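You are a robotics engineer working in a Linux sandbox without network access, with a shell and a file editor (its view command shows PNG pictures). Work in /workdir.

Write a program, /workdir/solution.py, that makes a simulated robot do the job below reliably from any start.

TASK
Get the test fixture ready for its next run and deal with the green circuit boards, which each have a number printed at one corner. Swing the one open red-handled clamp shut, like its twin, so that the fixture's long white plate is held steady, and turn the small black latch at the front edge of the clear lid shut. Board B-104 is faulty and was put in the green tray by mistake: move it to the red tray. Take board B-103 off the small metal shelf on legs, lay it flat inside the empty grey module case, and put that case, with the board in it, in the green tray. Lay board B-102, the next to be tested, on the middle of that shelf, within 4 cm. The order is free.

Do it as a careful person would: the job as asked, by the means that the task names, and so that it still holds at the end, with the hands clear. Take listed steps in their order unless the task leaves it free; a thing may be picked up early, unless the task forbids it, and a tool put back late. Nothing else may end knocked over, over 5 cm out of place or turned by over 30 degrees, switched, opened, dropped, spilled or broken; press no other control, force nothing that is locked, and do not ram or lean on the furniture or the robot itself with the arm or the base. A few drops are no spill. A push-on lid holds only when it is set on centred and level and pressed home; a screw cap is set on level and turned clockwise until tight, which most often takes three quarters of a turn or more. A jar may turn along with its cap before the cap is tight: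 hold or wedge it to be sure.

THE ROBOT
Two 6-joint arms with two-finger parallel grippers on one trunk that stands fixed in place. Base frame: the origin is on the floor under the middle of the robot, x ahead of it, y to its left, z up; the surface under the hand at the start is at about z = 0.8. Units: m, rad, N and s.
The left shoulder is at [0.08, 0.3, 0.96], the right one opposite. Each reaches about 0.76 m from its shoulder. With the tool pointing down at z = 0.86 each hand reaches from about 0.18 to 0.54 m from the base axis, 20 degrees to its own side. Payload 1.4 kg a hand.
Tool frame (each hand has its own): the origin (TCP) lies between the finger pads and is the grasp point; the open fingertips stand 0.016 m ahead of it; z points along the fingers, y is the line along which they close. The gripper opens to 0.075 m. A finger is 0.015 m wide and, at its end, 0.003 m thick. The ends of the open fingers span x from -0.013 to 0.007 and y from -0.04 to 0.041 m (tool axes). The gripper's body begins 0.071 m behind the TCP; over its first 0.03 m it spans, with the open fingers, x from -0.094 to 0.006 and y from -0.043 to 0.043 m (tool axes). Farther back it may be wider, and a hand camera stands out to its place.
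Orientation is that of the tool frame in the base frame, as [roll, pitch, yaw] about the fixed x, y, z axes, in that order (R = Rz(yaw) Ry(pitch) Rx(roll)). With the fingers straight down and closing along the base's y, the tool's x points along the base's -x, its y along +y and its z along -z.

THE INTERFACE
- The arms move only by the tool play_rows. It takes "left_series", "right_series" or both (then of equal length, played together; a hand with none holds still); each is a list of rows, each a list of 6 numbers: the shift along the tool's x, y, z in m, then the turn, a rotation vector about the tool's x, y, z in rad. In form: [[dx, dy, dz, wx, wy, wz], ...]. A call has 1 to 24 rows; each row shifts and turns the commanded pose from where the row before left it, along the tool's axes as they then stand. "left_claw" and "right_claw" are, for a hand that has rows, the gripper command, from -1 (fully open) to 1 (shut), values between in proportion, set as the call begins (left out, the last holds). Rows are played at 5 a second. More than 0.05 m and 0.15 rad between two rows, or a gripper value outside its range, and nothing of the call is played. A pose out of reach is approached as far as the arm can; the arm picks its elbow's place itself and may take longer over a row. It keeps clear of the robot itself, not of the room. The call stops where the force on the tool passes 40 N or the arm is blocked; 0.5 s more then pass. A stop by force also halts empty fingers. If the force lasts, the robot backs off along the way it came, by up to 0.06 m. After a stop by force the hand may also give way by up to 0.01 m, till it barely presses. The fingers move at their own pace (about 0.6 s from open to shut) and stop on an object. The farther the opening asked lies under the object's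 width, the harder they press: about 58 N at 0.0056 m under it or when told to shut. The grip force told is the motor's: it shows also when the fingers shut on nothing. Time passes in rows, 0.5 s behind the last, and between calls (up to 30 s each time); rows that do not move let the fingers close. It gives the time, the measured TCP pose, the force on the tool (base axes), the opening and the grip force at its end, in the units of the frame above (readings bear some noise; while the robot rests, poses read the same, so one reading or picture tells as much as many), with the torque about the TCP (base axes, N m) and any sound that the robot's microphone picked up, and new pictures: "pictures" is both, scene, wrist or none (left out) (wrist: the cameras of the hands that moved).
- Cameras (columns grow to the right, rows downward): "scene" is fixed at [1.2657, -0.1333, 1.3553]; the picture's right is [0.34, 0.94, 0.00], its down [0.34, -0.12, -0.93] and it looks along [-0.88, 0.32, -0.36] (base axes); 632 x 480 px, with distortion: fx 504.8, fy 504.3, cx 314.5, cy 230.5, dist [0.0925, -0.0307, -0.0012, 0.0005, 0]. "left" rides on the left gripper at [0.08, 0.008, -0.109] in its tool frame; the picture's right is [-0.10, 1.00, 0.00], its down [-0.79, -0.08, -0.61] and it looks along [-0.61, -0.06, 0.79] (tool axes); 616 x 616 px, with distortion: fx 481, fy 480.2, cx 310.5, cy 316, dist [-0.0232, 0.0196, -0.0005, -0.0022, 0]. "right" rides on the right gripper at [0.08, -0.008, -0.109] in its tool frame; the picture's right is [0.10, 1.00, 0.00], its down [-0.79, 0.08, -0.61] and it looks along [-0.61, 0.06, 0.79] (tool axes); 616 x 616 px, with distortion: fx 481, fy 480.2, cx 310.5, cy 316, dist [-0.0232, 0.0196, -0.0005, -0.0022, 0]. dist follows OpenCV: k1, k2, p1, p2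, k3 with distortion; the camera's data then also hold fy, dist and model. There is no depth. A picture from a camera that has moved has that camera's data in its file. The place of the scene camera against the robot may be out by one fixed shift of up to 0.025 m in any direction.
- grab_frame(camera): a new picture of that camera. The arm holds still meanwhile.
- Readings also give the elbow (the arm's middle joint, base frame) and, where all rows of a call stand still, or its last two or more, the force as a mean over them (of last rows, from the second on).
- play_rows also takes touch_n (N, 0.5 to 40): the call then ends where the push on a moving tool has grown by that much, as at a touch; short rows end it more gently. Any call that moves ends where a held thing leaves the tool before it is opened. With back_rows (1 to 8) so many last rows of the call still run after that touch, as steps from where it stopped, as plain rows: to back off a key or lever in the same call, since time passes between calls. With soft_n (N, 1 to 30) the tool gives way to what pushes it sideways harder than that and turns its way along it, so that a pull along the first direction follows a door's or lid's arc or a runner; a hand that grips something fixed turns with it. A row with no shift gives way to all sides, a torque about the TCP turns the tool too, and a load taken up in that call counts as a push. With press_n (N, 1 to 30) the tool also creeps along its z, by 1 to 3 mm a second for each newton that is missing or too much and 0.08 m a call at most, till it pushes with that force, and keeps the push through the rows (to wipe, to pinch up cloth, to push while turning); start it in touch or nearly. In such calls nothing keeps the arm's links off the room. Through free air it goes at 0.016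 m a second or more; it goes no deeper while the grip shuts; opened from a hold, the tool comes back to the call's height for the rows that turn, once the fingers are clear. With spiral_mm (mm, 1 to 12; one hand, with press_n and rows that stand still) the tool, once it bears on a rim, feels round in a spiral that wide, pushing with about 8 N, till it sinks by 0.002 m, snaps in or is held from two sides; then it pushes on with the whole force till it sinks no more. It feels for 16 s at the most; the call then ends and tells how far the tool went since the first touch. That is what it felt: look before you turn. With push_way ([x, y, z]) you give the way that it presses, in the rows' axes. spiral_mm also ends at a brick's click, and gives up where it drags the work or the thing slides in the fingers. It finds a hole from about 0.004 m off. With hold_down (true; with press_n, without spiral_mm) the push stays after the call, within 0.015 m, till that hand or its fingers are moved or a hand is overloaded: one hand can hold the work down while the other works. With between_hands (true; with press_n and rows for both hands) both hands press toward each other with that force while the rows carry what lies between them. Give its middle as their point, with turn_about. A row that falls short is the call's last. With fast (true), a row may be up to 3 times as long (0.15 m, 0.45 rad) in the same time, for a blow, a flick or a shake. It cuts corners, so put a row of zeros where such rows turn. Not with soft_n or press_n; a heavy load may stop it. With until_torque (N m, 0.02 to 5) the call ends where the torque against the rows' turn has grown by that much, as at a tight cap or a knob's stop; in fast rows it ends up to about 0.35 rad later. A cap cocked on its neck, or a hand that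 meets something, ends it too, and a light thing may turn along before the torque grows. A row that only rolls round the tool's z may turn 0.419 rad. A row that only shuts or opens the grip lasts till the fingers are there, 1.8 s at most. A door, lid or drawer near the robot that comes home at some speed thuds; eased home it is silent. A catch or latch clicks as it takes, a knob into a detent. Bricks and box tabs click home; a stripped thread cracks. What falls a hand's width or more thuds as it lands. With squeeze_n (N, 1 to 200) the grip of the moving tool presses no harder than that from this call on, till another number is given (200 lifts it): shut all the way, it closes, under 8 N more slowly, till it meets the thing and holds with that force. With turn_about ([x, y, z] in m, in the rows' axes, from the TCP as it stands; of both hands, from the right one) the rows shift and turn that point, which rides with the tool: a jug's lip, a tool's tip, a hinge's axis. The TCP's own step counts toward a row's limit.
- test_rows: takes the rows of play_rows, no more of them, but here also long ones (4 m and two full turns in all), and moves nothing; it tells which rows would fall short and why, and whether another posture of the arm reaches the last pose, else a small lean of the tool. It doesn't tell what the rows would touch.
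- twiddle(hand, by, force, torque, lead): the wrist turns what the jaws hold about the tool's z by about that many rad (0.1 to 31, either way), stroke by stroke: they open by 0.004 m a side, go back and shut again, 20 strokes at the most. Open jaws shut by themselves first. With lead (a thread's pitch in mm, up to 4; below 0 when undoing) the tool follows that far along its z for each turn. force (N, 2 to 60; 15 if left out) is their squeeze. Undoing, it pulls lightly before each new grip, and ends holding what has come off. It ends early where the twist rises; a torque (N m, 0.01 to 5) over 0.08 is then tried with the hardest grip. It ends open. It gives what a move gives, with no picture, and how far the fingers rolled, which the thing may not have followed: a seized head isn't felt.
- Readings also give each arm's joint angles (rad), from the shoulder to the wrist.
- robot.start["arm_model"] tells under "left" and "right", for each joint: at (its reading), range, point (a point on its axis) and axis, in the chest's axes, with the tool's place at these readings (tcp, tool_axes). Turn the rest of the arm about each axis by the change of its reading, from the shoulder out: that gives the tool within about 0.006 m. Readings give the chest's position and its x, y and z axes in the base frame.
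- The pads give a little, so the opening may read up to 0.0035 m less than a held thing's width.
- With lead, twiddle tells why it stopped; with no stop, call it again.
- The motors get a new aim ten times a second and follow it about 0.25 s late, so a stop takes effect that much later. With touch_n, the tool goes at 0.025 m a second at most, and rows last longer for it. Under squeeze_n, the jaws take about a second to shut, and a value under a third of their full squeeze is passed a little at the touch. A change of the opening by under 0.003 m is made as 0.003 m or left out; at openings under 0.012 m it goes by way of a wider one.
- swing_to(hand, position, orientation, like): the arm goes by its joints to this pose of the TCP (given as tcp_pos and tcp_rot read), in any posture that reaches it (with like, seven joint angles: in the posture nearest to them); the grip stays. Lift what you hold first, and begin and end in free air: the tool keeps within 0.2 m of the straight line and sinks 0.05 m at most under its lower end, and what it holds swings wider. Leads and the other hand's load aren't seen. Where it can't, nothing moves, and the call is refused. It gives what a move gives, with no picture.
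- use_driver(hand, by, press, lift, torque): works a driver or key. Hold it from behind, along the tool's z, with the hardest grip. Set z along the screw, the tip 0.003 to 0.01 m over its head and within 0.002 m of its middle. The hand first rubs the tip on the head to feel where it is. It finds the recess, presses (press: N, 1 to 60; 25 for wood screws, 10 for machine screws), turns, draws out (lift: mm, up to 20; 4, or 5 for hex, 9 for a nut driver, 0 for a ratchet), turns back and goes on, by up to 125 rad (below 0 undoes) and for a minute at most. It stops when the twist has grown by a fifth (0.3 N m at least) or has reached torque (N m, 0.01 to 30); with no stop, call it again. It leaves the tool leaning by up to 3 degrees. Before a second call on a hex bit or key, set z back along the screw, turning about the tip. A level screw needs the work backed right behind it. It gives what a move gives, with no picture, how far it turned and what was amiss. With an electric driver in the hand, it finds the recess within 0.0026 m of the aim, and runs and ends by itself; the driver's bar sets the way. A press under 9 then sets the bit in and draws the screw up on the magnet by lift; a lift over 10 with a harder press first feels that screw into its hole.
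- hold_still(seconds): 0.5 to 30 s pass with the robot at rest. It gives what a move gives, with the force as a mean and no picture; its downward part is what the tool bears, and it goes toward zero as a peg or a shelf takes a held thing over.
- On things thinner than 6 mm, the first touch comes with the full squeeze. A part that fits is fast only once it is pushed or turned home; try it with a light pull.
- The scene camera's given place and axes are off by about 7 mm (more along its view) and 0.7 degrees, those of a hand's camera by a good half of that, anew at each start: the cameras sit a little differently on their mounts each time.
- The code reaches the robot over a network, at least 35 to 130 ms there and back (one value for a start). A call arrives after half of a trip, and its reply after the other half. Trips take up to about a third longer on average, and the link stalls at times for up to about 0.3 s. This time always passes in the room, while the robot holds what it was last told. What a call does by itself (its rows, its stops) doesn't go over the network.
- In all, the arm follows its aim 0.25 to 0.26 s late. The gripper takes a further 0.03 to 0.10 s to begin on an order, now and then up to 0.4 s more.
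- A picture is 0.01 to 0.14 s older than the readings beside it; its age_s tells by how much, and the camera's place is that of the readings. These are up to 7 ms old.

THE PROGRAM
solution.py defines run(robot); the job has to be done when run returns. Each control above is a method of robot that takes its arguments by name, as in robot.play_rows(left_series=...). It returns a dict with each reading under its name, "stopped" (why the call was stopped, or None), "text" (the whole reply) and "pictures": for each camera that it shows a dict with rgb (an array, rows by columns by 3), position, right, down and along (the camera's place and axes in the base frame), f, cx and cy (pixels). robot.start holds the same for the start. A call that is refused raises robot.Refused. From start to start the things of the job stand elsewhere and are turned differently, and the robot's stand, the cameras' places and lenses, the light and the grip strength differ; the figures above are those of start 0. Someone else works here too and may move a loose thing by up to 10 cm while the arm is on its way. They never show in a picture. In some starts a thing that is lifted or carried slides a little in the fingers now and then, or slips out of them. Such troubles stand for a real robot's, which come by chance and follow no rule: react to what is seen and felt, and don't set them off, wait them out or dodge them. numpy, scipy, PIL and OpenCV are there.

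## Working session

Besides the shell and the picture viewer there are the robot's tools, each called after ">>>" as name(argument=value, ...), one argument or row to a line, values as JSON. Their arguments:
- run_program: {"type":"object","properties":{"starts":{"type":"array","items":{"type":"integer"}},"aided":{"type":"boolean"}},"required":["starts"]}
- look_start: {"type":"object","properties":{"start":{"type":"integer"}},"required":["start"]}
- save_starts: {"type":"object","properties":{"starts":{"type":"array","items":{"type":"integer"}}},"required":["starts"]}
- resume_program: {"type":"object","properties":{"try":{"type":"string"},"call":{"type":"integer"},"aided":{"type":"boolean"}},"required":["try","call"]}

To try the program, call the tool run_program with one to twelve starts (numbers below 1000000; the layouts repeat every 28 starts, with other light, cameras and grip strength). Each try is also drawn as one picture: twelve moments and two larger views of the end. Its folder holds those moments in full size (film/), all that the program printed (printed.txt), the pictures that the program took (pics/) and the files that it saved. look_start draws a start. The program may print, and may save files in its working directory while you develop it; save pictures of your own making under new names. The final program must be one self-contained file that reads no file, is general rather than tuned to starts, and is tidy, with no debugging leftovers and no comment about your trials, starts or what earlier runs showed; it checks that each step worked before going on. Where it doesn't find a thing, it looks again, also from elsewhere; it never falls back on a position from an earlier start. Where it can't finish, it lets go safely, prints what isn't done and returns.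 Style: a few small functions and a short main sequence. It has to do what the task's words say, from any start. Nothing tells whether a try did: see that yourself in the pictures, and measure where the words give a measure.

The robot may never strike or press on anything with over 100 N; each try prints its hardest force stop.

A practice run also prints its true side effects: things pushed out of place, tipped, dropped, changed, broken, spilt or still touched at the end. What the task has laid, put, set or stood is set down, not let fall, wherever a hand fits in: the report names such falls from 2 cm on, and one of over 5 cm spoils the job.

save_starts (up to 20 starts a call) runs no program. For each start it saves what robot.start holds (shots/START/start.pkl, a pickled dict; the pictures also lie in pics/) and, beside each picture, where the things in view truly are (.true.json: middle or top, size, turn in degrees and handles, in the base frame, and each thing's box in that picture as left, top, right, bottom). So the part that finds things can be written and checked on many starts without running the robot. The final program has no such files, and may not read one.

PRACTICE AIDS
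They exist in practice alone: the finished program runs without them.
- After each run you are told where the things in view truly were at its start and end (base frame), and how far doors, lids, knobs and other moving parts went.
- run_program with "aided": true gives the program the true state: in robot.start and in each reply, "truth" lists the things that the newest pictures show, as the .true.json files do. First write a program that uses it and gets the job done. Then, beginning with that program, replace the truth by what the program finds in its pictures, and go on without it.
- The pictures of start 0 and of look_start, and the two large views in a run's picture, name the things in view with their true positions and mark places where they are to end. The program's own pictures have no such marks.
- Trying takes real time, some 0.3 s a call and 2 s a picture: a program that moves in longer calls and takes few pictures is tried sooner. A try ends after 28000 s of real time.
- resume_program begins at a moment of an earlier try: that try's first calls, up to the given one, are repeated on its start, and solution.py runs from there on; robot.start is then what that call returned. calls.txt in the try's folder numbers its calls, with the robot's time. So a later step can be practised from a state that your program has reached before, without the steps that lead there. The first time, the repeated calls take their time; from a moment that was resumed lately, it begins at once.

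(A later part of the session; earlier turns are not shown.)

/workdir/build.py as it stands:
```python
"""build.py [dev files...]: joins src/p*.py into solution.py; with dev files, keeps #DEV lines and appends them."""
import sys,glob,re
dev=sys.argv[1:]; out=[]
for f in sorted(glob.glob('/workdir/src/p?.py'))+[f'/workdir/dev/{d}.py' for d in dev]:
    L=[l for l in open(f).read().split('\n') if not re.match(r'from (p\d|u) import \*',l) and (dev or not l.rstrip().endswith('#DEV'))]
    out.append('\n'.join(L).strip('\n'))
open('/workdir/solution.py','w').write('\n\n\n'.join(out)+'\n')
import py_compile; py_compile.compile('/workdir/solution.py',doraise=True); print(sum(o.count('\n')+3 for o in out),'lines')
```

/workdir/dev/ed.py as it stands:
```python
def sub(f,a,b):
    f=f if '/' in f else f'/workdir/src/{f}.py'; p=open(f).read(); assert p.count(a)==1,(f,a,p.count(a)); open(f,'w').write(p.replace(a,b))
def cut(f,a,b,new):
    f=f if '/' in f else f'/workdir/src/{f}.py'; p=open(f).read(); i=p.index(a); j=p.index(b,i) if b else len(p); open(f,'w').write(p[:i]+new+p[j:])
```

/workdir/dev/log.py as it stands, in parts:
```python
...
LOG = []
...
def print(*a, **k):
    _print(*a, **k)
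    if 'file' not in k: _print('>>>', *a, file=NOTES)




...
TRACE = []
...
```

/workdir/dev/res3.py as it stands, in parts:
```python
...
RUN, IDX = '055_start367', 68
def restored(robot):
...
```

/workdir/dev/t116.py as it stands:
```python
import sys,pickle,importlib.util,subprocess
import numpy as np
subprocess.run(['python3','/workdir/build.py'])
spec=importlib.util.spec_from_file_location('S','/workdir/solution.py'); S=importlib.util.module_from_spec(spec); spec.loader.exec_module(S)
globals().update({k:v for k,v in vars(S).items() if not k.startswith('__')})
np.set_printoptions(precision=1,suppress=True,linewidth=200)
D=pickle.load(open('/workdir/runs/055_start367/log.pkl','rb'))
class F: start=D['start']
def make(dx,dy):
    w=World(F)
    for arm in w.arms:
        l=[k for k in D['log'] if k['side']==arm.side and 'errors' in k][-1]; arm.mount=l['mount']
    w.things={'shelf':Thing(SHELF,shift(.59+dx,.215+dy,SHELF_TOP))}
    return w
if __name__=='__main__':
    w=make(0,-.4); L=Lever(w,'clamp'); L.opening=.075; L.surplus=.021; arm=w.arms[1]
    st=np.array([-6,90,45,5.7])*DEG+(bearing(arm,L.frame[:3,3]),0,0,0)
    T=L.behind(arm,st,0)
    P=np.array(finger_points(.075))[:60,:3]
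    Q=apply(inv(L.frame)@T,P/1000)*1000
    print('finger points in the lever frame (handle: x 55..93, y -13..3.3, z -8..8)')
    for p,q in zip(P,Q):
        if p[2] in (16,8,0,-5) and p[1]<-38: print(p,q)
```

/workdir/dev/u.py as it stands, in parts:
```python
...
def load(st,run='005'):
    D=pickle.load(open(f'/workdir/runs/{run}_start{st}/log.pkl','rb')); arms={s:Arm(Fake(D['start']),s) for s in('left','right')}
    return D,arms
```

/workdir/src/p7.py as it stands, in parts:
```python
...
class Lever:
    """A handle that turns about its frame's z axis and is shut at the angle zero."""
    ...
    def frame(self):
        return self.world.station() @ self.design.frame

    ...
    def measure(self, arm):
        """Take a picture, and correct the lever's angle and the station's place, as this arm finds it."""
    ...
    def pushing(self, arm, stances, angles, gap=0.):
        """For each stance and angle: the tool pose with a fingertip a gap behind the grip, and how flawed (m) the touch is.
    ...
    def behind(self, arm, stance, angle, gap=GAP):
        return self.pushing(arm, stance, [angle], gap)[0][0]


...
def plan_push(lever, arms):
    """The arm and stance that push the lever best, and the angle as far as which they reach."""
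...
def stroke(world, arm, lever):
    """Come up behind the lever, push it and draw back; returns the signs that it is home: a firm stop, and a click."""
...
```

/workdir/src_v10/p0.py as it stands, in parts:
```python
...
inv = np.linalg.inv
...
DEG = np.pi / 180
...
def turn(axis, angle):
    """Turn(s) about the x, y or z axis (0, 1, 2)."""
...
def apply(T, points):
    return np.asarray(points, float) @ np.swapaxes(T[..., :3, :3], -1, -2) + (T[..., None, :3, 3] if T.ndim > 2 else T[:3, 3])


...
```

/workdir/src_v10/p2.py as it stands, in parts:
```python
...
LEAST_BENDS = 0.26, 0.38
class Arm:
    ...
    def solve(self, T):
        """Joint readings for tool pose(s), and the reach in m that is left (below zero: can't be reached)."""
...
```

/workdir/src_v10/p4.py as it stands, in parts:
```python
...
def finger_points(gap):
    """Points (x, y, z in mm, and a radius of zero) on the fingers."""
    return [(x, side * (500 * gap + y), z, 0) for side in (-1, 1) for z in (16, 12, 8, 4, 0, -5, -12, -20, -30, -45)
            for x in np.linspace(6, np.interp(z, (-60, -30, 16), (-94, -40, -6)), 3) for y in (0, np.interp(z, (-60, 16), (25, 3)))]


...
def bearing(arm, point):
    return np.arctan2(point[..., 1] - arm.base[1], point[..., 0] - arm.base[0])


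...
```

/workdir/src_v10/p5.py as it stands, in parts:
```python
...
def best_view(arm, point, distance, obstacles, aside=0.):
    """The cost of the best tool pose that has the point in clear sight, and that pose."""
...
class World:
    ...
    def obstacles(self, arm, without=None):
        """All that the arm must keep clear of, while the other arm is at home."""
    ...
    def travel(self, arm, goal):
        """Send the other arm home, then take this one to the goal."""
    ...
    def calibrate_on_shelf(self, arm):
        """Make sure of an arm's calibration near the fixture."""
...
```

```bash
cd /workdir && grep -vE "^(left_|right_|time)|shelf view" runs/058_start367/notes.txt | cut -c1-200 | head -90
```

```text
[1] REACH 0.38
[2] lever clamp 0.556 2 [1.9 4.8 2.5] #0 TRUE 1.8 err [-5.3 16.5  2.6]
[2] push option left 11.2 [-12.  102.   75.   11.5] [3.3 2.9 2.9 2.6] [21.9 19.5 19. ] [10.6 14.1 14.7 17.7]
[2] push option right 18.6 [-30.  90.  75.   0.] [0.9 1.6 1.7 2.2] [11.2  8.7  8.5] [33.5 29.3 28.7 25.3]
[3] push option left 11.2 [-12.  102.   75.   11.5] [3.3 2.9 2.9 2.6] [21.9 19.5 19. ] [10.6 14.1 14.7 17.7]
[5] lever clamp 0.628 -2 [ 3.2  0.1 -2.6] #1 TRUE 1.8 err [-2.1 16.6 -0.1]
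[5] push option left 12.6 [-12. 102.  75.   0.] [3.  2.7 2.7 2.3] [18.6 18.2 18.2] [14.5 17.6 17.6 20.5]
[7] settle [-2.7  0.4  3.1] [-0.7 -0.1  0.1]
[8] settle [ 0.1  1.  -1.2] [ 0.   0.2 -0. ]
[9] stroke [ 0.  -3.3  0.7] 0
[10] stroke [-4.9  0.1 -2.1] 0
[11] lean [-5.6 -2.2 -0.3] 2.2 [1.6 3.8 6.1] 0
[12] lean [ 9.  -1.1 -0.5] 3.29 [-1.9 -1.1 -3.1] 0
[13] lean [-1.5 -0.6 -2.1] 3.87 [-1.4 -3.  -9.9] 0
[14] lean [-0.9 -0.5 -2. ] 4.36 [ 1.7  5.7 11.6] 0
[15] lean [-1.1 -0.3 -2.1] 4.65 [1.4 4.  7.7] 0
[16] lean [-0.2 -0.3 -2.1] 4.92 [ 1.9  4.9 11.2] 0
[17] lean [-1.3 -0.1 -2.1] 5.01 [ 0.5 -1.6 -3.1] 0
[18] lean [ 2.   0.5 -2.6] 5.01 [-1.3 -4.3 -9.4] 0
[19] lean [ 6.  -0.1 -2.3] 5.14 [ 0.4 -3.  -6.6] 0
[20] settle [-1.   1.6  7.8] [-0.6 -0.2  0.1]
[21] settle [-1.2  1.7 10.2] [-1.  -0.4  0.2]
[22] settle [ 0.5  0.9 -9. ] [ 0.9  0.3 -0.4]
[23] settle [-0.6  1.4 -4.8] [ 0.5  0.2 -0.2]
[24] settle [-1.1  2.1  3.1] [-0.2  0.1  0.3]
[25] REACH 0.26
[26] lever clamp 0.571 -4 [-0.3  1.8  2.2] #2 TRUE 1.8 err [-2.4 18.4  2.1]
[26] push option left 13.9 [-18.  96. 105.   0.] [2.9 2.6 2.6 2.3] [17.8 12.1 12.1] [14.5 17.5 17.5 20.4]
[26] push option right 26 [-12.  90.  15.   0.] [-2.3 -0.  -0.   0.5] [11.3  8.1  8.1] [47.5 45.6 45.6 42.2]
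[26] push option left 13.9 [-18.  96. 105.   0.] [2.9 2.6 2.6 2.3] [17.8 12.1 12.1] [14.5 17.5 17.5 20.4]
[28] lever clamp 0.704 -2 [-1.2 -2.7 -0.5] #3 TRUE 1.8 err [-3.6 15.7  1.6]
[28] push option left 13.8 [-18.  96. 105.   0.] [2.9 2.6 2.6 2.3] [18.2 12.5 12.5] [14.5 17.5 17.5 20.4]
[31] settle [-0.3  0.8 -1.3] [-0.2  0.1 -0. ]
[32] stroke [ 0.   1.3 -2.4] 0
[33] stroke [-5.6  0.5 -1.8] 0
[34] lean [10.5 -3.2  0.6] 3.18 [2.5 3.4 4.9] 0
[35] lean [ 1.7 -3.2  0.6] 6.36 [-1.7  1.5  0.8] 0
[36] lean [ 1.5 -5.2  0.5] 11.6 [-1.9 -0.5 -2.6] 0
[37] lean [ 0.7 -7.6  2. ] 19.2 [-2.6 -2.8 -9.3] 0
[38] lean [ 2.3 -6.7  1.3] 25.9 [-1.   6.4 10. ] 0
[39] lean [ 2.5 -6.5  0.9] 32.4 [1.4 3.5 2.1] 0
[40] lean [ 2.  -6.1  1.1] 38.5 [-1.4  5.6  6.5] 0
[41] lean [ 1.4 -2.9 -1.5] 41.4 [ -2.4  -1.3 -11. ] 0
[42] lean [ 0.3 -2.9 -1.4] 44.2 [-2.2  5.4  1.9] 0
[43] settle [-11.2 -20.4  -3.4] [-0.6 -3.4  0.1]
[44] settle [-6.7 -9.5 17.6] [-2.7 -1.8  0. ]
[45] settle [  2.3   1.4 -19.9] [ 1.6 -0.3 -0.5]
[46] settle [ -0.2  -2.7 -19.9] [ 1.4 -0.4 -0.6]
[47] settle [-1.2 -0.6 -7. ] [ 0.8 -0.2 -0. ]
[48] settle [-2.   0.7 10.3] [-1.   0.3  0.1]
[50] REACH 0.38
[51] lever clamp 0.711 -4 [ 0.1 -0.1  1. ] #4 TRUE -0.0 err [-3.5 15.6  2.6]
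[51] push option left 16.2 [-12. 102.  75.   0.] [2.4 2.1 2.1 1.7] [19.1 18.5 18.5] [22.3 25.3 25.3 28.2]
[51] push option right 26.1 [-6. 90. 30.  0.] [0.6 1.2 1.2 1.6] [12.6  9.4  9.4] [53.5 50.1 50.1 46.9]
[51] push option left 16.2 [-12. 102.  75.   0.] [2.4 2.1 2.1 1.7] [19.1 18.5 18.5] [22.3 25.3 25.3 28.2]
[53] lever clamp 0.513 -2 [ 0.6 -1.3 -0.8] #5 TRUE -0.0 err [-2.8 14.3  1.8]
[53] push option left 16.7 [-12. 102.  75.   0.] [2.4 2.  2.  1.6] [18.7 18.1 18.1] [23.4 26.4 26.4 29.3]
[55] settle [-4.  -2.5 -0.5] [-0.2 -0.5 -0. ]
[56] settle [-1.1 -1.1 -0.5] [ 0.1  0.1 -0.1]
[57] stroke [ 7.8  0.  -2.2] 0
[58] stroke [-8.6  2.6 -3.8] 0
[59] lean [ 1.6 -1.6 -1.9] 1.61 [0.7 1.2 0.7] 0
[60] lean [10.   1.2 -3.4] 1.61 [-0.3 -1.8 -5.4] 0
[61] lean [-14.7  -2.3  -2.6] 3.92 [-2.3  0.3 -0.8] 0
[62] lean [-2.   0.5 -3.4] 3.92 [ 0.2 -1.2 -4.6] 0
[63] lean [-1.7 -0.3 -3.3] 4.2 [2.  1.5 6.7] 0
[64] lean [ 0.5  0.  -2.7] 4.2 [ 2.4  6.1 12.4] 0
[65] lean [ 7.  -1.6 -2.9] 5.81 [ -4.1  -5.5 -13.1] 0
[66] lean [-16.6  -2.7  -3. ] 8.55 [0.1 2.2 5.6] 0
[67] lean [-3.9 -2.  -1.5] 10.6 [ 0.3 -0.8 -0.3] 0
[68] settle [-2.7 -2.6 -8.5] [ 1.1 -0.2 -0.6]
[69] settle [ 0.9 -2.7 10.9] [-0.7 -0.3  0.2]
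[70] settle [ -1.1   0.1 -25. ] [ 1.8  0.7 -0.4]
[71] settle [ -1.4   5.3 -13.4] [ 0.8  0.6 -0.2]
[72] settle [-3.5  1.7  5.7] [-0.3 -0.2  0. ]
[73] settle [-4.  -1.4 19.8] [-1.8 -0.7  0.3]
[74] REACH 0.26
[75] lever clamp 0.507 -2 [0.2 1.3 0.1] #6 TRUE -0.0 err [-2.6 15.6  1.9]
[75] push option left 14.8 [ -6. 102.  45.   0.] [2.7 2.4 2.4 2. ] [31.1 30.1 30.1] [21.1 24.  24.  26.8]
[75] push option right 26.4 [-6. 90. 30.  0.] [0.6 1.1 1.1 1.6] [12.6  9.5  9.5] [54.1 50.7 50.7 47.6]
[75] push option left 14.8 [ -6. 102.  45.   0.] [2.7 2.4 2.4 2. ] [31.1 30.1 30.1] [21.1 24.  24.  26.8]
[77] lever clamp 0.584 -2 [ 2.3 -2.4 -0.7] #7 TRUE -0.0 err [-0.4 13.2  1.2]
[77] push option left 16 [-18.  96. 105.   0.] [2.6 2.2 2.2 1.9] [18.7 15.  15. ] [19.  22.  22.  24.9]
[80] settle [-2.  -1.   1.8] [-0.   0.4 -0.1]
[81] settle [-2.3 -3.   1.2] [-0.1 -0.5  0.3]
[82] settle [-1.4 -1.3 -0.6] [ 0.2 -0.3 -0.3]
[83] settle [-0.2  1.5 -3.7] [ 0.5  0.2 -0.3]
[84] stroke [-8.3 -0.2 -2.4] 0
[85] stroke [ 3.8  2.3 -3.1] 0
[86] lean [ 3.6  1.2 -2.3] 0 [ -2.8  -4.7 -11.8] 0
```

```bash
cd /workdir && cat > dev/e8.py <<'E'
from ed import sub
sub('p7','''if point[1] < 0 or not self.opening])''','''if point[1] * arm.base[1] < 0 or not self.opening])''')
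E
python3 dev/e8.py; cat > dev/t117.py <<'E'
from t116 import *
import sys
from multiprocessing import Pool
def one(a):
    dx,dy,opening,bend,ai,angle=a
    w=make(dx,dy); L=Lever(w,'clamp'); L.opening=opening; L.surplus=.021; L.angle=angle*DEG; arm=w.arms[ai]; arm.least_bend=bend
    try: _,st,end=plan_push(L,[arm])
    except Trouble: return a,None
    poses,flaw=L.pushing(arm,st,[L.angle,0],0.)
    P=np.array([p[:3] for p in finger_points(opening) if (p[1]*arm.base[1]<0 or not opening) and p[2]==16])/1000
    depth=[-apply(inv(L.frame)@T,P)[:,2].min()*1000 for T in poses]
    other=[apply(inv(L.frame)@T,(0,np.sign(arm.base[1])*.039,.016))*1000 for T in poses]
    room=w.obstacles(arm,'clamp').room(arm,poses,opening,sag=.008)
    return a,f"stance {(st-(bearing(arm,L.frame[:3,3]),0,0,0))/DEG} end {end/DEG:.0f} depth {np.array(depth)} flaw {flaw*1000} reach {arm.solve(poses)[1]*1000} room {room*1000} other {other[0]}{other[1]}"
if __name__=='__main__':
    jobs=[(dx,dy,.075,.26,1,ang) for dx,dy in ((0,-.4),(0,-.38),(0,-.3),(0.01,-.4)) for ang in (58,40,25,10,2)]
    for a,r in Pool(2).map(one,jobs): print(a,r)
E
./py dev/t117.py
```

```text
1356 lines
(0, -0.4, 0.075, 0.26, 1, 58) None
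(0, -0.4, 0.075, 0.26, 1, 40) stance [  6.  84. -90.   0.] end 0 depth [-0.2 16.3] flaw [29.3 13.8] reach [1.6 3.6] room [19.2  8.7] other [129.3  68.4  -4.6][150.6  21.3 -21. ]
(0, -0.4, 0.075, 0.26, 1, 25) stance [  6.  84. -90.   0.] end 0 depth [ 5.2 16.3] flaw [24.7 13.8] reach [2.4 3.6] room [17.8  8.7] other [141.2  52.6  -9.9][150.6  21.3 -21. ]
(0, -0.4, 0.075, 0.26, 1, 10) stance [  6.  84. -90.   0.] end 0 depth [11.7 16.3] flaw [18.4 13.8] reach [3.1 3.6] room [11.8  8.7] other [148.6  34.1 -16.4][150.6  21.3 -21. ]
(0, -0.4, 0.075, 0.26, 1, 2) stance [  6.  84. -90.   0.] end 0 depth [15.4 16.3] flaw [14.5 13.8] reach [3.5 3.6] room [9.  8.7] other [150.4  23.6 -20.2][150.6  21.3 -21. ]
(0, -0.38, 0.075, 0.26, 1, 58) None
(0, -0.38, 0.075, 0.26, 1, 40) stance [   6.    90.  -105.     5.7] end 32 depth [-3.4 17.6] flaw [32.5 17.7] reach [0.9 3.7] room [  7.7 -20.4] other [126.6  85.7  10.4][148.3  41.2  -5.9]
(0, -0.38, 0.075, 0.26, 1, 25) stance [  6.  84. -90.   0.] end 0 depth [-3.4  8.3] flaw [36.8 24.8] reach [1.2 2.8] room [14.   8.7] other [139.8  55.9  -1.1][150.6  24.5 -12.9]
(0, -0.38, 0.075, 0.26, 1, 10) stance [  0.  84. -90.   0.] end 0 depth [-0.6  4.7] flaw [29.1 23.7] reach [1.5 2.2] room [14.5  9.8] other [148.8  32.2  -4.8][150.6  19.3 -10.1]
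(0, -0.38, 0.075, 0.26, 1, 2) stance [  0.  84. -90.   0.] end 0 depth [3.7 4.7] flaw [24.6 23.7] reach [2.1 2.2] room [10.5  9.8] other [150.4  21.6  -9.2][150.6  19.3 -10.1]
(0, -0.3, 0.075, 0.26, 1, 58) None
(0, -0.3, 0.075, 0.26, 1, 40) None
(0, -0.3, 0.075, 0.26, 1, 25) None
(0, -0.3, 0.075, 0.26, 1, 10) None
(0, -0.3, 0.075, 0.26, 1, 2) None
(0.01, -0.4, 0.075, 0.26, 1, 58) None
(0.01, -0.4, 0.075, 0.26, 1, 40) stance [  12.   84. -105.    0.] end 16 depth [-3.  11.8] flaw [36.8 25.6] reach [1.5 3.3] room [5.2 0.1] other [123.5  90.1   9.7][147.9  46.4  -5.2]
(0.01, -0.4, 0.075, 0.26, 1, 25) stance [  6.  84. -90.   0.] end 0 depth [-4.  7.] flaw [33.8 23. ] reach [1.4 2.8] room [17.9  8.5] other [141.3  52.5  -0.7][150.6  21.2 -11.8]
(0.01, -0.4, 0.075, 0.26, 1, 10) stance [  6.  84. -90.   0.] end 0 depth [2.4 7. ] flaw [27.5 23. ] reach [2.3 2.8] room [11.6  8.5] other [148.6  34.   -7.2][150.6  21.2 -11.8]
(0.01, -0.4, 0.075, 0.26, 1, 2) stance [-18.  78.  15.   0.] end 0 depth [1.3 2. ] flaw [22.5 22.2] reach [2.5 2.5] room [10.2  9.6] other [ 53.3 -63.6   3.4][ 53.3 -65.9   2.6]
```

```bash
cd /workdir && cat > dev/res4.py <<'E'
def run(robot):
    world, l, spy = restored(robot)
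    Lever.__init__ = _init
    lever = Lever(world, 'clamp'); lever.pushed, lever.angle = True, 2 * DEG
    lever.opening, lever.surplus = OPENING, SURPLUS
    arm = world.arms[1]
    try:
        world.calibrate_on_shelf(arm)
        grip = apply(lever.frame @ turn(2, lever.angle), np.divide(lever.design.contact, 1000))
        world.travel(arm, best_view(arm, grip, 0.25, world.obstacles(arm), 0)[1])
        lever.measure(arm)
        print(stroke(world, arm, lever))
        lever.measure(arm)
    finally: pickle.dump(dict(log=LOG, trace=TRACE, start=pickle.load(open(f'/workdir/runs/{RUN}/log.pkl', 'rb'))['start']), open('log.pkl', 'wb'))
OPENING, SURPLUS = 0.075, 0.015
E
python3 build.py log res3 res4
```

```text
1544 lines
```

>>> resume_program(
  try="054_start367",
  call=217,
  aided=true,
)

```text
start 367: the program ran to its end; ended at 467 s after 33 calls; force stops 0; side effects: none; picture: runs/059_start367/film.png
truly, at the start (base frame, m): console-side clamp lever middle [0.78, -0.009, 0.932], turned to 58.0 degrees (shut 0.0, open 58.0); lid latch middle [0.677, -0.466, 0.936], turned to 90.0 degrees (shut 0.0, open 90.0); circuit board middle [0.4, -0.43, 0.813], turned 90.0 degrees; circuit board middle [0.621, -0.197, 0.97], turned 179.0 degrees; grey module case middle [0.425, -0.211, 0.807], turned -28.0 degrees; green tray top [0.4, -0.43, 0.803], turned 90.0 degrees; circuit board middle [0.265, -0.228, 0.809], turned -57.0 degrees; pick-off shelf top [0.59, -0.174, 0.961], turned 90.0 degrees; reset button middle [0.505, 0.325, 0.867], slid to -0.0 (shut 0.0, open 0.004); start button middle [0.505, 0.365, 0.867], slid to -0.0 (shut 0.0, open 0.004); emergency stop button middle [0.51, 0.235, 0.886], slid to 0.0 (shut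 0.0, open 0.008); module cover middle [0.32, 0.4, 0.818], turned 90.0 degrees; pass tray middle [0.4, -0.43, 0.811], turned 90.0 degrees; electronics module middle [0.312, 0.4, 0.81], turned 90.0 degrees; tester mode dial middle [0.575, 0.3, 0.869], turned to 0.0 degrees (shut 0.0, open 60.0); flash button middle [0.502, 0.148, 0.835], slid to -0.0 (shut 0.0, open 0.004)
truly, at the end (base frame, m): console-side clamp lever middle [0.78, -0.057, 0.955], turned to -0.0 degrees (shut 0.0, open 58.0); lid latch middle [0.677, -0.466, 0.936], turned to 90.0 degrees (shut 0.0, open 90.0); circuit board middle [0.396, -0.432, 0.815], turned -150.0 degrees; grey module case middle [0.403, -0.429, 0.811], turned -60.0 degrees; green tray top [0.4, -0.43, 0.803], turned 90.0 degrees; circuit board middle [0.265, -0.228, 0.809], turned -57.0 degrees; pick-off shelf top [0.59, -0.174, 0.961], turned 90.0 degrees; console-side clamp arm middle [0.78, -0.077, 0.915], turned to 0.0 degrees (shut 0.0, open 90.0); programming lead middle [0.622, 0.023, 0.813]; module cover middle [0.57, -0.015, 0.818], turned 93.0 degrees; electronics module middle [0.312, 0.4, 0.81], turned 90.0 degrees; air regulator knob middle [0.84, 0.136, 0.928], turned to 225.0 degrees (shut 0.0, open 270.0); electronics module middle [0.562, -0.015, 0.81], turned 93.0 degrees; module cover middle [0.32, 0.55, 0.818], turned 90.0 degrees; electronics module middle [0.312, 0.55, 0.81], turned 90.0 degrees; circuit board middle [0.792, -0.323, 0.909], turned 90.0 degrees
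truly, parts that move: console-side clamp lever turns from 0 (shut) to 58 (open) degrees: 58 at the start, -0 to 58 on the way, -0 at the end; lid latch turns from 0 (shut) to 90 (open) degrees: 90 at the start, 90 to 90 on the way, 90 at the end; reset button slides from 0 (shut) to 4 (open) mm: -0 at the start, -0 to -0 on the way, -0 at the end; start button slides from 0 (shut) to 4 (open) mm: -0 at the start, -0 to -0 on the way, -0 at the end; emergency stop button slides from 0 (shut) to 8 (open) mm: 0 at the start, 0 to 0 on the way, 0 at the end; tester mode dial turns from 0 (shut) to 60 (open) degrees: 0 at the start, 0 to 0 on the way, 0 at the end; flash button slides from 0 (shut) to 4 (open) mm: -0 at the start, -0 to -0 on the way, -0 at the end; console-side clamp arm turns from 0 (shut) to 90 (open) degrees: 0.2 at the start, 0 to 0.2 on the way, 0 at the end
1
```

```bash
cd /workdir && grep -vE "^(left_|right_|time)|shelf view" runs/059_start367/notes.txt | cut -c1-200 | head -50
```

```text
[10] lever clamp 0.684 4 [ 2.9 -7.   1.2] #2 TRUE 1.8 err [-3.1 -0.2  1.8]
[11] push option right 7.18 [ -6.   90.  -75.   11.5] [3.5 4.  5.4 8.4] [11.2 13.1  9.8] [8.4 3.8 3.3 3.3]
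[14] lever clamp 0.631 2 [-5.1 -3.5  3.5] #3 TRUE 1.8 err [-8.2 -3.6  5.3]
[14] push option right 5.83 [  6.  84. -90.   0.] [ 9.4 12.7 13.2 15.9] [12.1  9.   8.7] [6.5 6.6 6.6 6.6]
[16] settle [-0.7  0.5 -1.5] [-0.2 -0.2 -0.1]
[17] stroke [ 2.9 -1.3  0.9] 0
[18] stroke [-0.4 -2.8 -1.4] 0
[19] lean [ 0.2 -5.5 -2.9] 5.51 [-0.8  5.  -9. ] 0
[20] lean [-0.7 -7.2 -2.9] 12.8 [-1.3  6.2 -7.5] 0
[21] lean [ 0.5 -9.3 -3.6] 22 [-0.7  7.1 -8.7] 0
[22] lean [-0.6 -9.7 -3.2] 31.7 [-1.4  2.8  2.4] 0
[23] lean [ 1.8 -9.6 -3. ] 41.3 [1.2 4.7 2.1] 0
[24] lean [ 1.1 -9.1 -2.9] 50.5 [-0.4  1.7 12.4] 0
[25] lean [ 1.1 -7.7 -2.3] 58.2 [1.8 8.3 0.1] 0
[26] settle [  4.2 -11.5  -1.1] [-0.6  2.4 -0.3]
[27] settle [  3.9 -10.2  -0.4] [-0.1  2.4 -0.1]
[28] settle [ 2.6 -8.5  0.1] [ 0.3  1.7 -0.3]
[29] settle [ 2.2 -7.6  6.1] [0.1 1.3 0.1]
[30] settle [ 4.8 -4.8  2.3] [ 1.1  0.6 -0.2]
[31] settle [  3.2  -6.3 -15.6] [-0.8  0.8 -0.2]
>>> 1
[33] lever clamp 0.619 2 [2.  0.5 1.4] #4 TRUE -0.0 err [-6.2 -3.1  6.8]
```

```bash
cd /workdir && cat > dev/e8.py <<'E'
from ed import sub
sub('p7','self.pushed, self.watcher, self.failed = False, None, []','self.pushed, self.watcher, self.stretched, self.failed = False, None, None, []')
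sub('p7','''for stance, penalty in lever.failed)
''','''for stance, penalty in lever.failed) + 5 * (arm is lever.stretched)
''')
sub('p7','''    """For the next stroke; at the edge of reach, open the fingers, whose tips then get farther, and try the other least bend."""
    if arm.solve(lever.behind(arm, stance, 0, 0))[1] < 0.005:
        lever.opening, arm.least_bend = 0.075, sum(LEAST_BENDS) - arm.least_bend
''','''    """For the next stroke; at the edge of reach, open the fingers, whose tips then get farther, and try the other arm or least bend."""
    if arm.solve(lever.behind(arm, stance, 0, 0))[1] < 0.005:
        lever.opening, lever.stretched, arm.least_bend = 0.075, arm, sum(LEAST_BENDS) - arm.least_bend
''')
sub('p7','''            done = lever.angle < 7 * DEG and signs + (lever.angle < 3 * DEG) >= (3 if attempt < 3 else 2)
''','''            signs *= lever.angle < 7 * DEG
            done = signs + (lever.angle < 3 * DEG) >= (3 if attempt < 3 else 2)
''')
sub('p7','''how much less it tilts for each radian that the lever is open.
''','''how much less it tilts for each radian that the lever is open.
        Of open fingers, the one on the side of the other arm pushes.
''')
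E
python3 dev/e8.py; python3 build.py log res3; ./py -c "
import pickle
D=pickle.load(open('/workdir/runs/041_start300/log.pkl','rb')); print([(i,l['call'],l['side']) for i,l in enumerate(D['log'])][49:56])"; head -3 runs/047_start300/calls.txt; grep -vE "^(left_|right_|time)|shelf view|settle" runs/047_start300/notes.txt | cut -c1-160 | grep -E "lever|push option left|REACH"
```

```text
1529 lines
[(49, 128, 'right'), (50, 135, 'right'), (51, 137, 'right'), (52, 141, 'left'), (53, 143, 'left'), (54, 145, 'left'), (55, 149, 'left')]
1 3.0 s play_rows
2 5.5 s play_rows
3 5.6 s grab_frame
[1] push option left 2.93 [-18.   84.   90.   11.5] [27.9 26.3 21.5 19.4] [18.4 23.6  9.1] [4.2 2.6 0.1 0.1]
[9] lever clamp 0.674 58 [ 1.5 -4.3 -2.2] #2 TRUE 58.0 err [20.2 -4.  -2.3]
[10] push option left 5.91 [-18.   84.   90.   11.5] [10.1  7.7  3.9  3.8] [16.7 21.9 11.3] [4.2 2.5 1.8 4. ]
[13] lever clamp 0.583 58 [ 2.   1.  -1.6] #3 TRUE 58.0 err [22.2 -3.  -3.9]
[13] push option left 6.1 [-12.   84.   90.   11.5] [11.9  8.6  3.9  3.7] [22.4 34.7  4.9] [4.7 3.3 3.3 5.8]
[39] REACH 0.38
[40] lever clamp 0.633 12 [0.8 0.1 1.6] #4 TRUE 9.8 err [23.1 -2.9 -2.2]
[40] push option left 9.56 [ -6. 102.  60.   0.] [3.7 3.5 3.3 3.1] [28.  20.6 15.7] [ 6.2 10.5 13.4 15.8]
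[41] push option left 9.56 [ -6. 102.  60.   0.] [3.7 3.5 3.3 3.1] [28.  20.6 15.7] [ 6.2 10.5 13.4 15.8]
[43] lever clamp 0.566 8 [ 3.4  2.5 -1.4] #5 TRUE 9.8 err [26.5 -0.4 -3.6]
[43] push option left 10.8 [ -6. 102.  60.   0.] [3.6 3.3 3.2 3. ] [25.  19.8 15.4] [10.3 13.9 15.8 18.2]
[60] lever clamp 0.555 -2 [-0.3 -2.1  1.6] #6 TRUE -0.0 err [26.2 -2.5 -2. ]
```

>>> resume_program(
  try="054_start367",
  call=217,
  aided=true,
)

```text
start 367: the program ran to its end; ended at 530 s after 61 calls; force stops 0; side effects: none; picture: runs/060_start367/film.png
truly, at the start (base frame, m): console-side clamp lever middle [0.78, -0.009, 0.932], turned to 58.0 degrees (shut 0.0, open 58.0); lid latch middle [0.677, -0.466, 0.936], turned to 90.0 degrees (shut 0.0, open 90.0); circuit board middle [0.4, -0.43, 0.813], turned 90.0 degrees; circuit board middle [0.621, -0.197, 0.97], turned 179.0 degrees; grey module case middle [0.425, -0.211, 0.807], turned -28.0 degrees; green tray top [0.4, -0.43, 0.803], turned 90.0 degrees; circuit board middle [0.265, -0.228, 0.809], turned -57.0 degrees; pick-off shelf top [0.59, -0.174, 0.961], turned 90.0 degrees; reset button middle [0.505, 0.325, 0.867], slid to -0.0 (shut 0.0, open 0.004); start button middle [0.505, 0.365, 0.867], slid to -0.0 (shut 0.0, open 0.004); emergency stop button middle [0.51, 0.235, 0.886], slid to 0.0 (shut 0.0, open 0.008); module cover middle [0.32, 0.4, 0.818], turned 90.0 degrees; pass tray middle [0.4, -0.43, 0.811], turned 90.0 degrees; electronics module middle [0.312, 0.4, 0.81], turned 90.0 degrees; tester mode dial middle [0.575, 0.3, 0.869], turned to 0.0 degrees (shut 0.0, open 60.0); flash button middle [0.502, 0.148, 0.835], slid to -0.0 (shut 0.0, open 0.004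)
truly, at the end (base frame, m): console-side clamp lever middle [0.78, -0.057, 0.955], turned to -0.0 degrees (shut 0.0, open 58.0); lid latch middle [0.677, -0.466, 0.936], turned to 90.0 degrees (shut 0.0, open 90.0); circuit board middle [0.396, -0.432, 0.815], turned -150.0 degrees; grey module case middle [0.403, -0.429, 0.811], turned -60.0 degrees; green tray top [0.4, -0.43, 0.803], turned 90.0 degrees; circuit board middle [0.265, -0.228, 0.809], turned -57.0 degrees; pick-off shelf top [0.59, -0.174, 0.961], turned 90.0 degrees; console-side clamp arm middle [0.78, -0.077, 0.915], turned to 0.0 degrees (shut 0.0, open 90.0); programming lead middle [0.622, 0.023, 0.813]; module cover middle [0.57, -0.015, 0.818], turned 93.0 degrees; air regulator knob middle [0.84, 0.136, 0.928], turned to 225.0 degrees (shut 0.0, open 270.0); electronics module middle [0.312, 0.4, 0.81], turned 90.0 degrees; electronics module middle [0.562, -0.015, 0.81], turned 93.0 degrees; module cover middle [0.32, 0.55, 0.818], turned 90.0 degrees; air valve lever middle [0.82, 0.184, 0.933], turned to 0.0 degrees (shut 0.0, open 90.0); electronics module middle [0.312, 0.55, 0.81], turned 90.0 degrees
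truly, parts that move: console-side clamp lever turns from 0 (shut) to 58 (open) degrees: 58 at the start, -0 to 58 on the way, -0 at the end; lid latch turns from 0 (shut) to 90 (open) degrees: 90 at the start, 90 to 90 on the way, 90 at the end; reset button slides from 0 (shut) to 4 (open) mm: -0 at the start, -0 to -0 on the way, -0 at the end; start button slides from 0 (shut) to 4 (open) mm: -0 at the start, -0 to -0 on the way, -0 at the end; emergency stop button slides from 0 (shut) to 8 (open) mm: 0 at the start, 0 to 0 on the way, 0 at the end; tester mode dial turns from 0 (shut) to 60 (open) degrees: 0 at the start, 0 to 0 on the way, 0 at the end; flash button slides from 0 (shut) to 4 (open) mm: -0 at the start, -0 to -0 on the way, -0 at the end; console-side clamp arm turns from 0 (shut) to 90 (open) degrees: 0.2 at the start, 0 to 0.2 on the way, 0 at the end
True
```

```bash
cd /workdir && grep -vE "^(left_|right_|time)|shelf view|settle" runs/060_start367/notes.txt | cut -c1-200 | head -60
```

```text
[1] REACH 0.38
[2] lever clamp 0.555 2 [1.9 4.8 2.5] #0 TRUE 1.8 err [-5.3 16.5  2.6]
[2] push option left 16.2 [-12.  102.   75.   11.5] [3.3 2.9 2.9 2.6] [21.9 19.5 19. ] [10.6 14.1 14.7 17.7]
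[2] push option right 15.6 [  0.  84. -90.   0.] [1.7 2.3 2.3 2.8] [14.1 10.1  9.7] [26.7 22.8 22.3 19.1]
[11] lever clamp 0.692 2 [-0.4 -5.9  2.4] #3 TRUE 1.8 err [-6.9  1.2  3.1]
[12] push option right 9.36 [  6.  84. -90.   0.] [3.7 4.1 4.6 7.3] [12.8  9.4  9.1] [11.9  8.7  8.8  8.8]
[14] lever clamp 0.531 2 [ 1.2 -6.3  4.3] #4 TRUE 1.8 err [-5.6 -5.1  7.3]
[14] push option right 8.89 [   6.    84.  -105.     5.7] [ 4.   7.1  7.8 10.6] [12.1  8.6  7.6] [10.3 10.  10.1 10.1]
[21] stroke [ 3.8 -3.4 -0.9] 0
[22] stroke [ 3.5 -3.7 -2. ] 0
[23] lean [ 3.5 -7.3 -2. ] 7.3 [-1.3  4.5 -4.2] 0
[24] lean [  3.2 -10.5  -2.9] 17.8 [-1.1  5.  -6.3] 0
[25] lean [ 4.  -9.9 -3. ] 27.7 [-2.4  5.6 -2.9] 0
[26] lean [  4.  -10.5  -4.2] 38.2 [-2.1 10.  -9.4] 0
[27] lean [  4.4 -10.3  -4.4] 48.5 [-0.6  3.   7.9] 0
[28] lean [ 5.2 -9.1 -3.4] 57.6 [-1.8  2.4 12. ] 0
[36] lever clamp 0.642 2 [ 1.   2.2 -0.3] #5 TRUE -0.0 err [-4.7 -2.9  7.1]
[36] push option left 20.4 [-12.  102.   75.   11.5] [2.3 1.8 1.7 1.2] [20.5 18.5 17.2] [18.2 22.  22.7 25.9]
[36] push option right 9.6 [   6.    84.  -105.     5.7] [3.8 5.5 6.2 9. ] [12.   8.3  7.3] [12.  10.  10.1 10.1]
[36] push option right 9.6 [   6.    84.  -105.     5.7] [3.8 5.5 6.2 9. ] [12.   8.3  7.3] [12.  10.  10.1 10.1]
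[38] lever clamp 0.564 0 [-2.9  1.5  3.3] #6 TRUE -0.0 err [-7.6 -1.4 10.4]
[38] push option right 8.91 [  6.  84. -90.   0.] [3.8 4.9 4.9 7.6] [12.   9.2  9.2] [10.8  8.7  8.7  8.7]
[44] stroke [ 3.9  0.5 -0.4] 0
[45] stroke [ 7.7 -0.4 -0.4] 0
[46] lean [ 3.1 -2.7 -2.4] 2.69 [-1.1  4.3 -7.7] 0
[47] lean [ 0.4 -6.5 -3.1] 9.18 [-0.7  4.  -6.3] 0
[48] lean [ 0.6 -8.  -2.5] 17.2 [ -0.7   7.1 -11.9] 0
[49] lean [ 0.6 -9.9 -2.1] 27 [-1.5  6.6 -6.3] 0
[50] lean [ 0.2 -8.5 -2.3] 35.6 [-1.   8.  -8.8] 0
[51] lean [-0.5 -8.3 -2.9] 43.9 [-3.8  2.6  5.6] 0
[52] lean [ 1.6 -7.7 -2.3] 51.6 [-1.3  1.3 12.4] 0
[53] lean [ 1.5 -7.5 -1.9] 59.1 [1.6 5.4 5.1] 0
[61] lever clamp 0.603 0 [-1.6 -2.  -0.6] #7 TRUE -0.0 err [-9.2 -3.4  9.7]
>>> True
```

```bash
cd /workdir && sed -i 's/+ 5 \* (arm is lever.stretched)/+ 8 * (arm is lever.stretched)/' src/p7.py && python3 build.py log res
```

```text
1515 lines
```

>>> resume_program(
  try="041_start300",
  call=137,
  aided=true,
)

```text
start 300: the program ran to its end; ended at 579 s after 193 calls; force stops 0; side effects: none; picture: runs/061_start300/film.png
truly, at the start (base frame, m): console-side clamp lever middle [0.78, 0.091, 0.932], turned to 58.0 degrees (shut 0.0, open 58.0); lid latch middle [0.677, -0.366, 0.936], turned to 90.0 degrees (shut 0.0, open 90.0); circuit board middle [0.4, -0.33, 0.813], turned 90.0 degrees; red tray top [0.34, 0.106, 0.803], turned -112.0 degrees; circuit board middle [0.566, -0.064, 0.97], turned 128.0 degrees; grey module case middle [0.425, -0.153, 0.807], turned -62.0 degrees; green tray top [0.4, -0.33, 0.803], turned 90.0 degrees; circuit board middle [0.277, -0.139, 0.809], turned -101.0 degrees; pick-off shelf top [0.59, -0.074, 0.961], turned 90.0 degrees; pass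 tray middle [0.4, -0.33, 0.811], turned 90.0 degrees; emergency stop button middle [0.51, 0.335, 0.886], slid to 0.0 (shut 0.0, open 0.008); flash button middle [0.502, 0.248, 0.835], slid to -0.0 (shut 0.0, open 0.004); programming plug middle [0.5, 0.195, 0.847], turned 90.0 degrees; reset button middle [0.505, 0.425, 0.867], slid to -0.0 (shut 0.0, open 0.004); start button middle [0.505, 0.465, 0.867], slid to -0.0 (shut 0.0, open 0.004); reject tray middle [0.34, 0.106, 0.811], turned -112.0 degrees
truly, at the end (base frame, m): console-side clamp lever middle [0.78, 0.045, 0.955], turned to 1.8 degrees (shut 0.0, open 58.0); lid latch middle [0.677, -0.366, 0.936], turned to 90.0 degrees (shut 0.0, open 90.0); circuit board middle [0.338, 0.11, 0.813], turned 157.0 degrees; red tray top [0.34, 0.106, 0.803], turned -112.0 degrees; circuit board middle [0.399, -0.331, 0.815], turned 0.0 degrees; grey module case middle [0.407, -0.33, 0.811], turned -90.0 degrees; green tray top [0.4, -0.33, 0.803], turned 90.0 degrees; circuit board middle [0.277, -0.139, 0.809], turned -101.0 degrees; pick-off shelf top [0.59, -0.074, 0.961], turned 90.0 degrees; console-side clamp arm middle [0.78, 0.023, 0.915], turned to 0.2 degrees (shut 0.0, open 90.0); programming lead middle [0.622, 0.123, 0.813]; module cover middle [0.57, 0.085, 0.818], turned 93.0 degrees; electronics module middle [0.562, 0.085, 0.81], turned 93.0 degrees; flash button middle [0.502, 0.248, 0.835], slid to -0.0 (shut 0.0, open 0.004); pass tray middle [0.4, -0.33, 0.811], turned 90.0 degrees; emergency stop button middle [0.51, 0.335, 0.886], slid to 0.0 (shut 0.0, open 0.008)
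truly, parts that move: console-side clamp lever turns from 0 (shut) to 58 (open) degrees: 58 at the start, 1.5 to 58 on the way, 1.8 at the end; lid latch turns from 0 (shut) to 90 (open) degrees: 90 at the start, 90 to 90 on the way, 90 at the end; emergency stop button slides from 0 (shut) to 8 (open) mm: 0 at the start, 0 to 0 on the way, 0 at the end; flash button slides from 0 (shut) to 4 (open) mm: -0 at the start, -0 to -0 on the way, -0 at the end; reset button slides from 0 (shut) to 4 (open) mm: -0 at the start, -0 to -0 on the way, -0 at the end; start button slides from 0 (shut) to 4 (open) mm: -0 at the start, -0 to -0 on the way, -0 at the end; console-side clamp arm turns from 0 (shut) to 90 (open) degrees: 88 at the start, 0.1 to 88 on the way, 0.2 at the end; air regulator knob turns from 0 (shut) to 270 (open) degrees: 225 at the start, 225 to 225 on the way, 225 at the end
False
```

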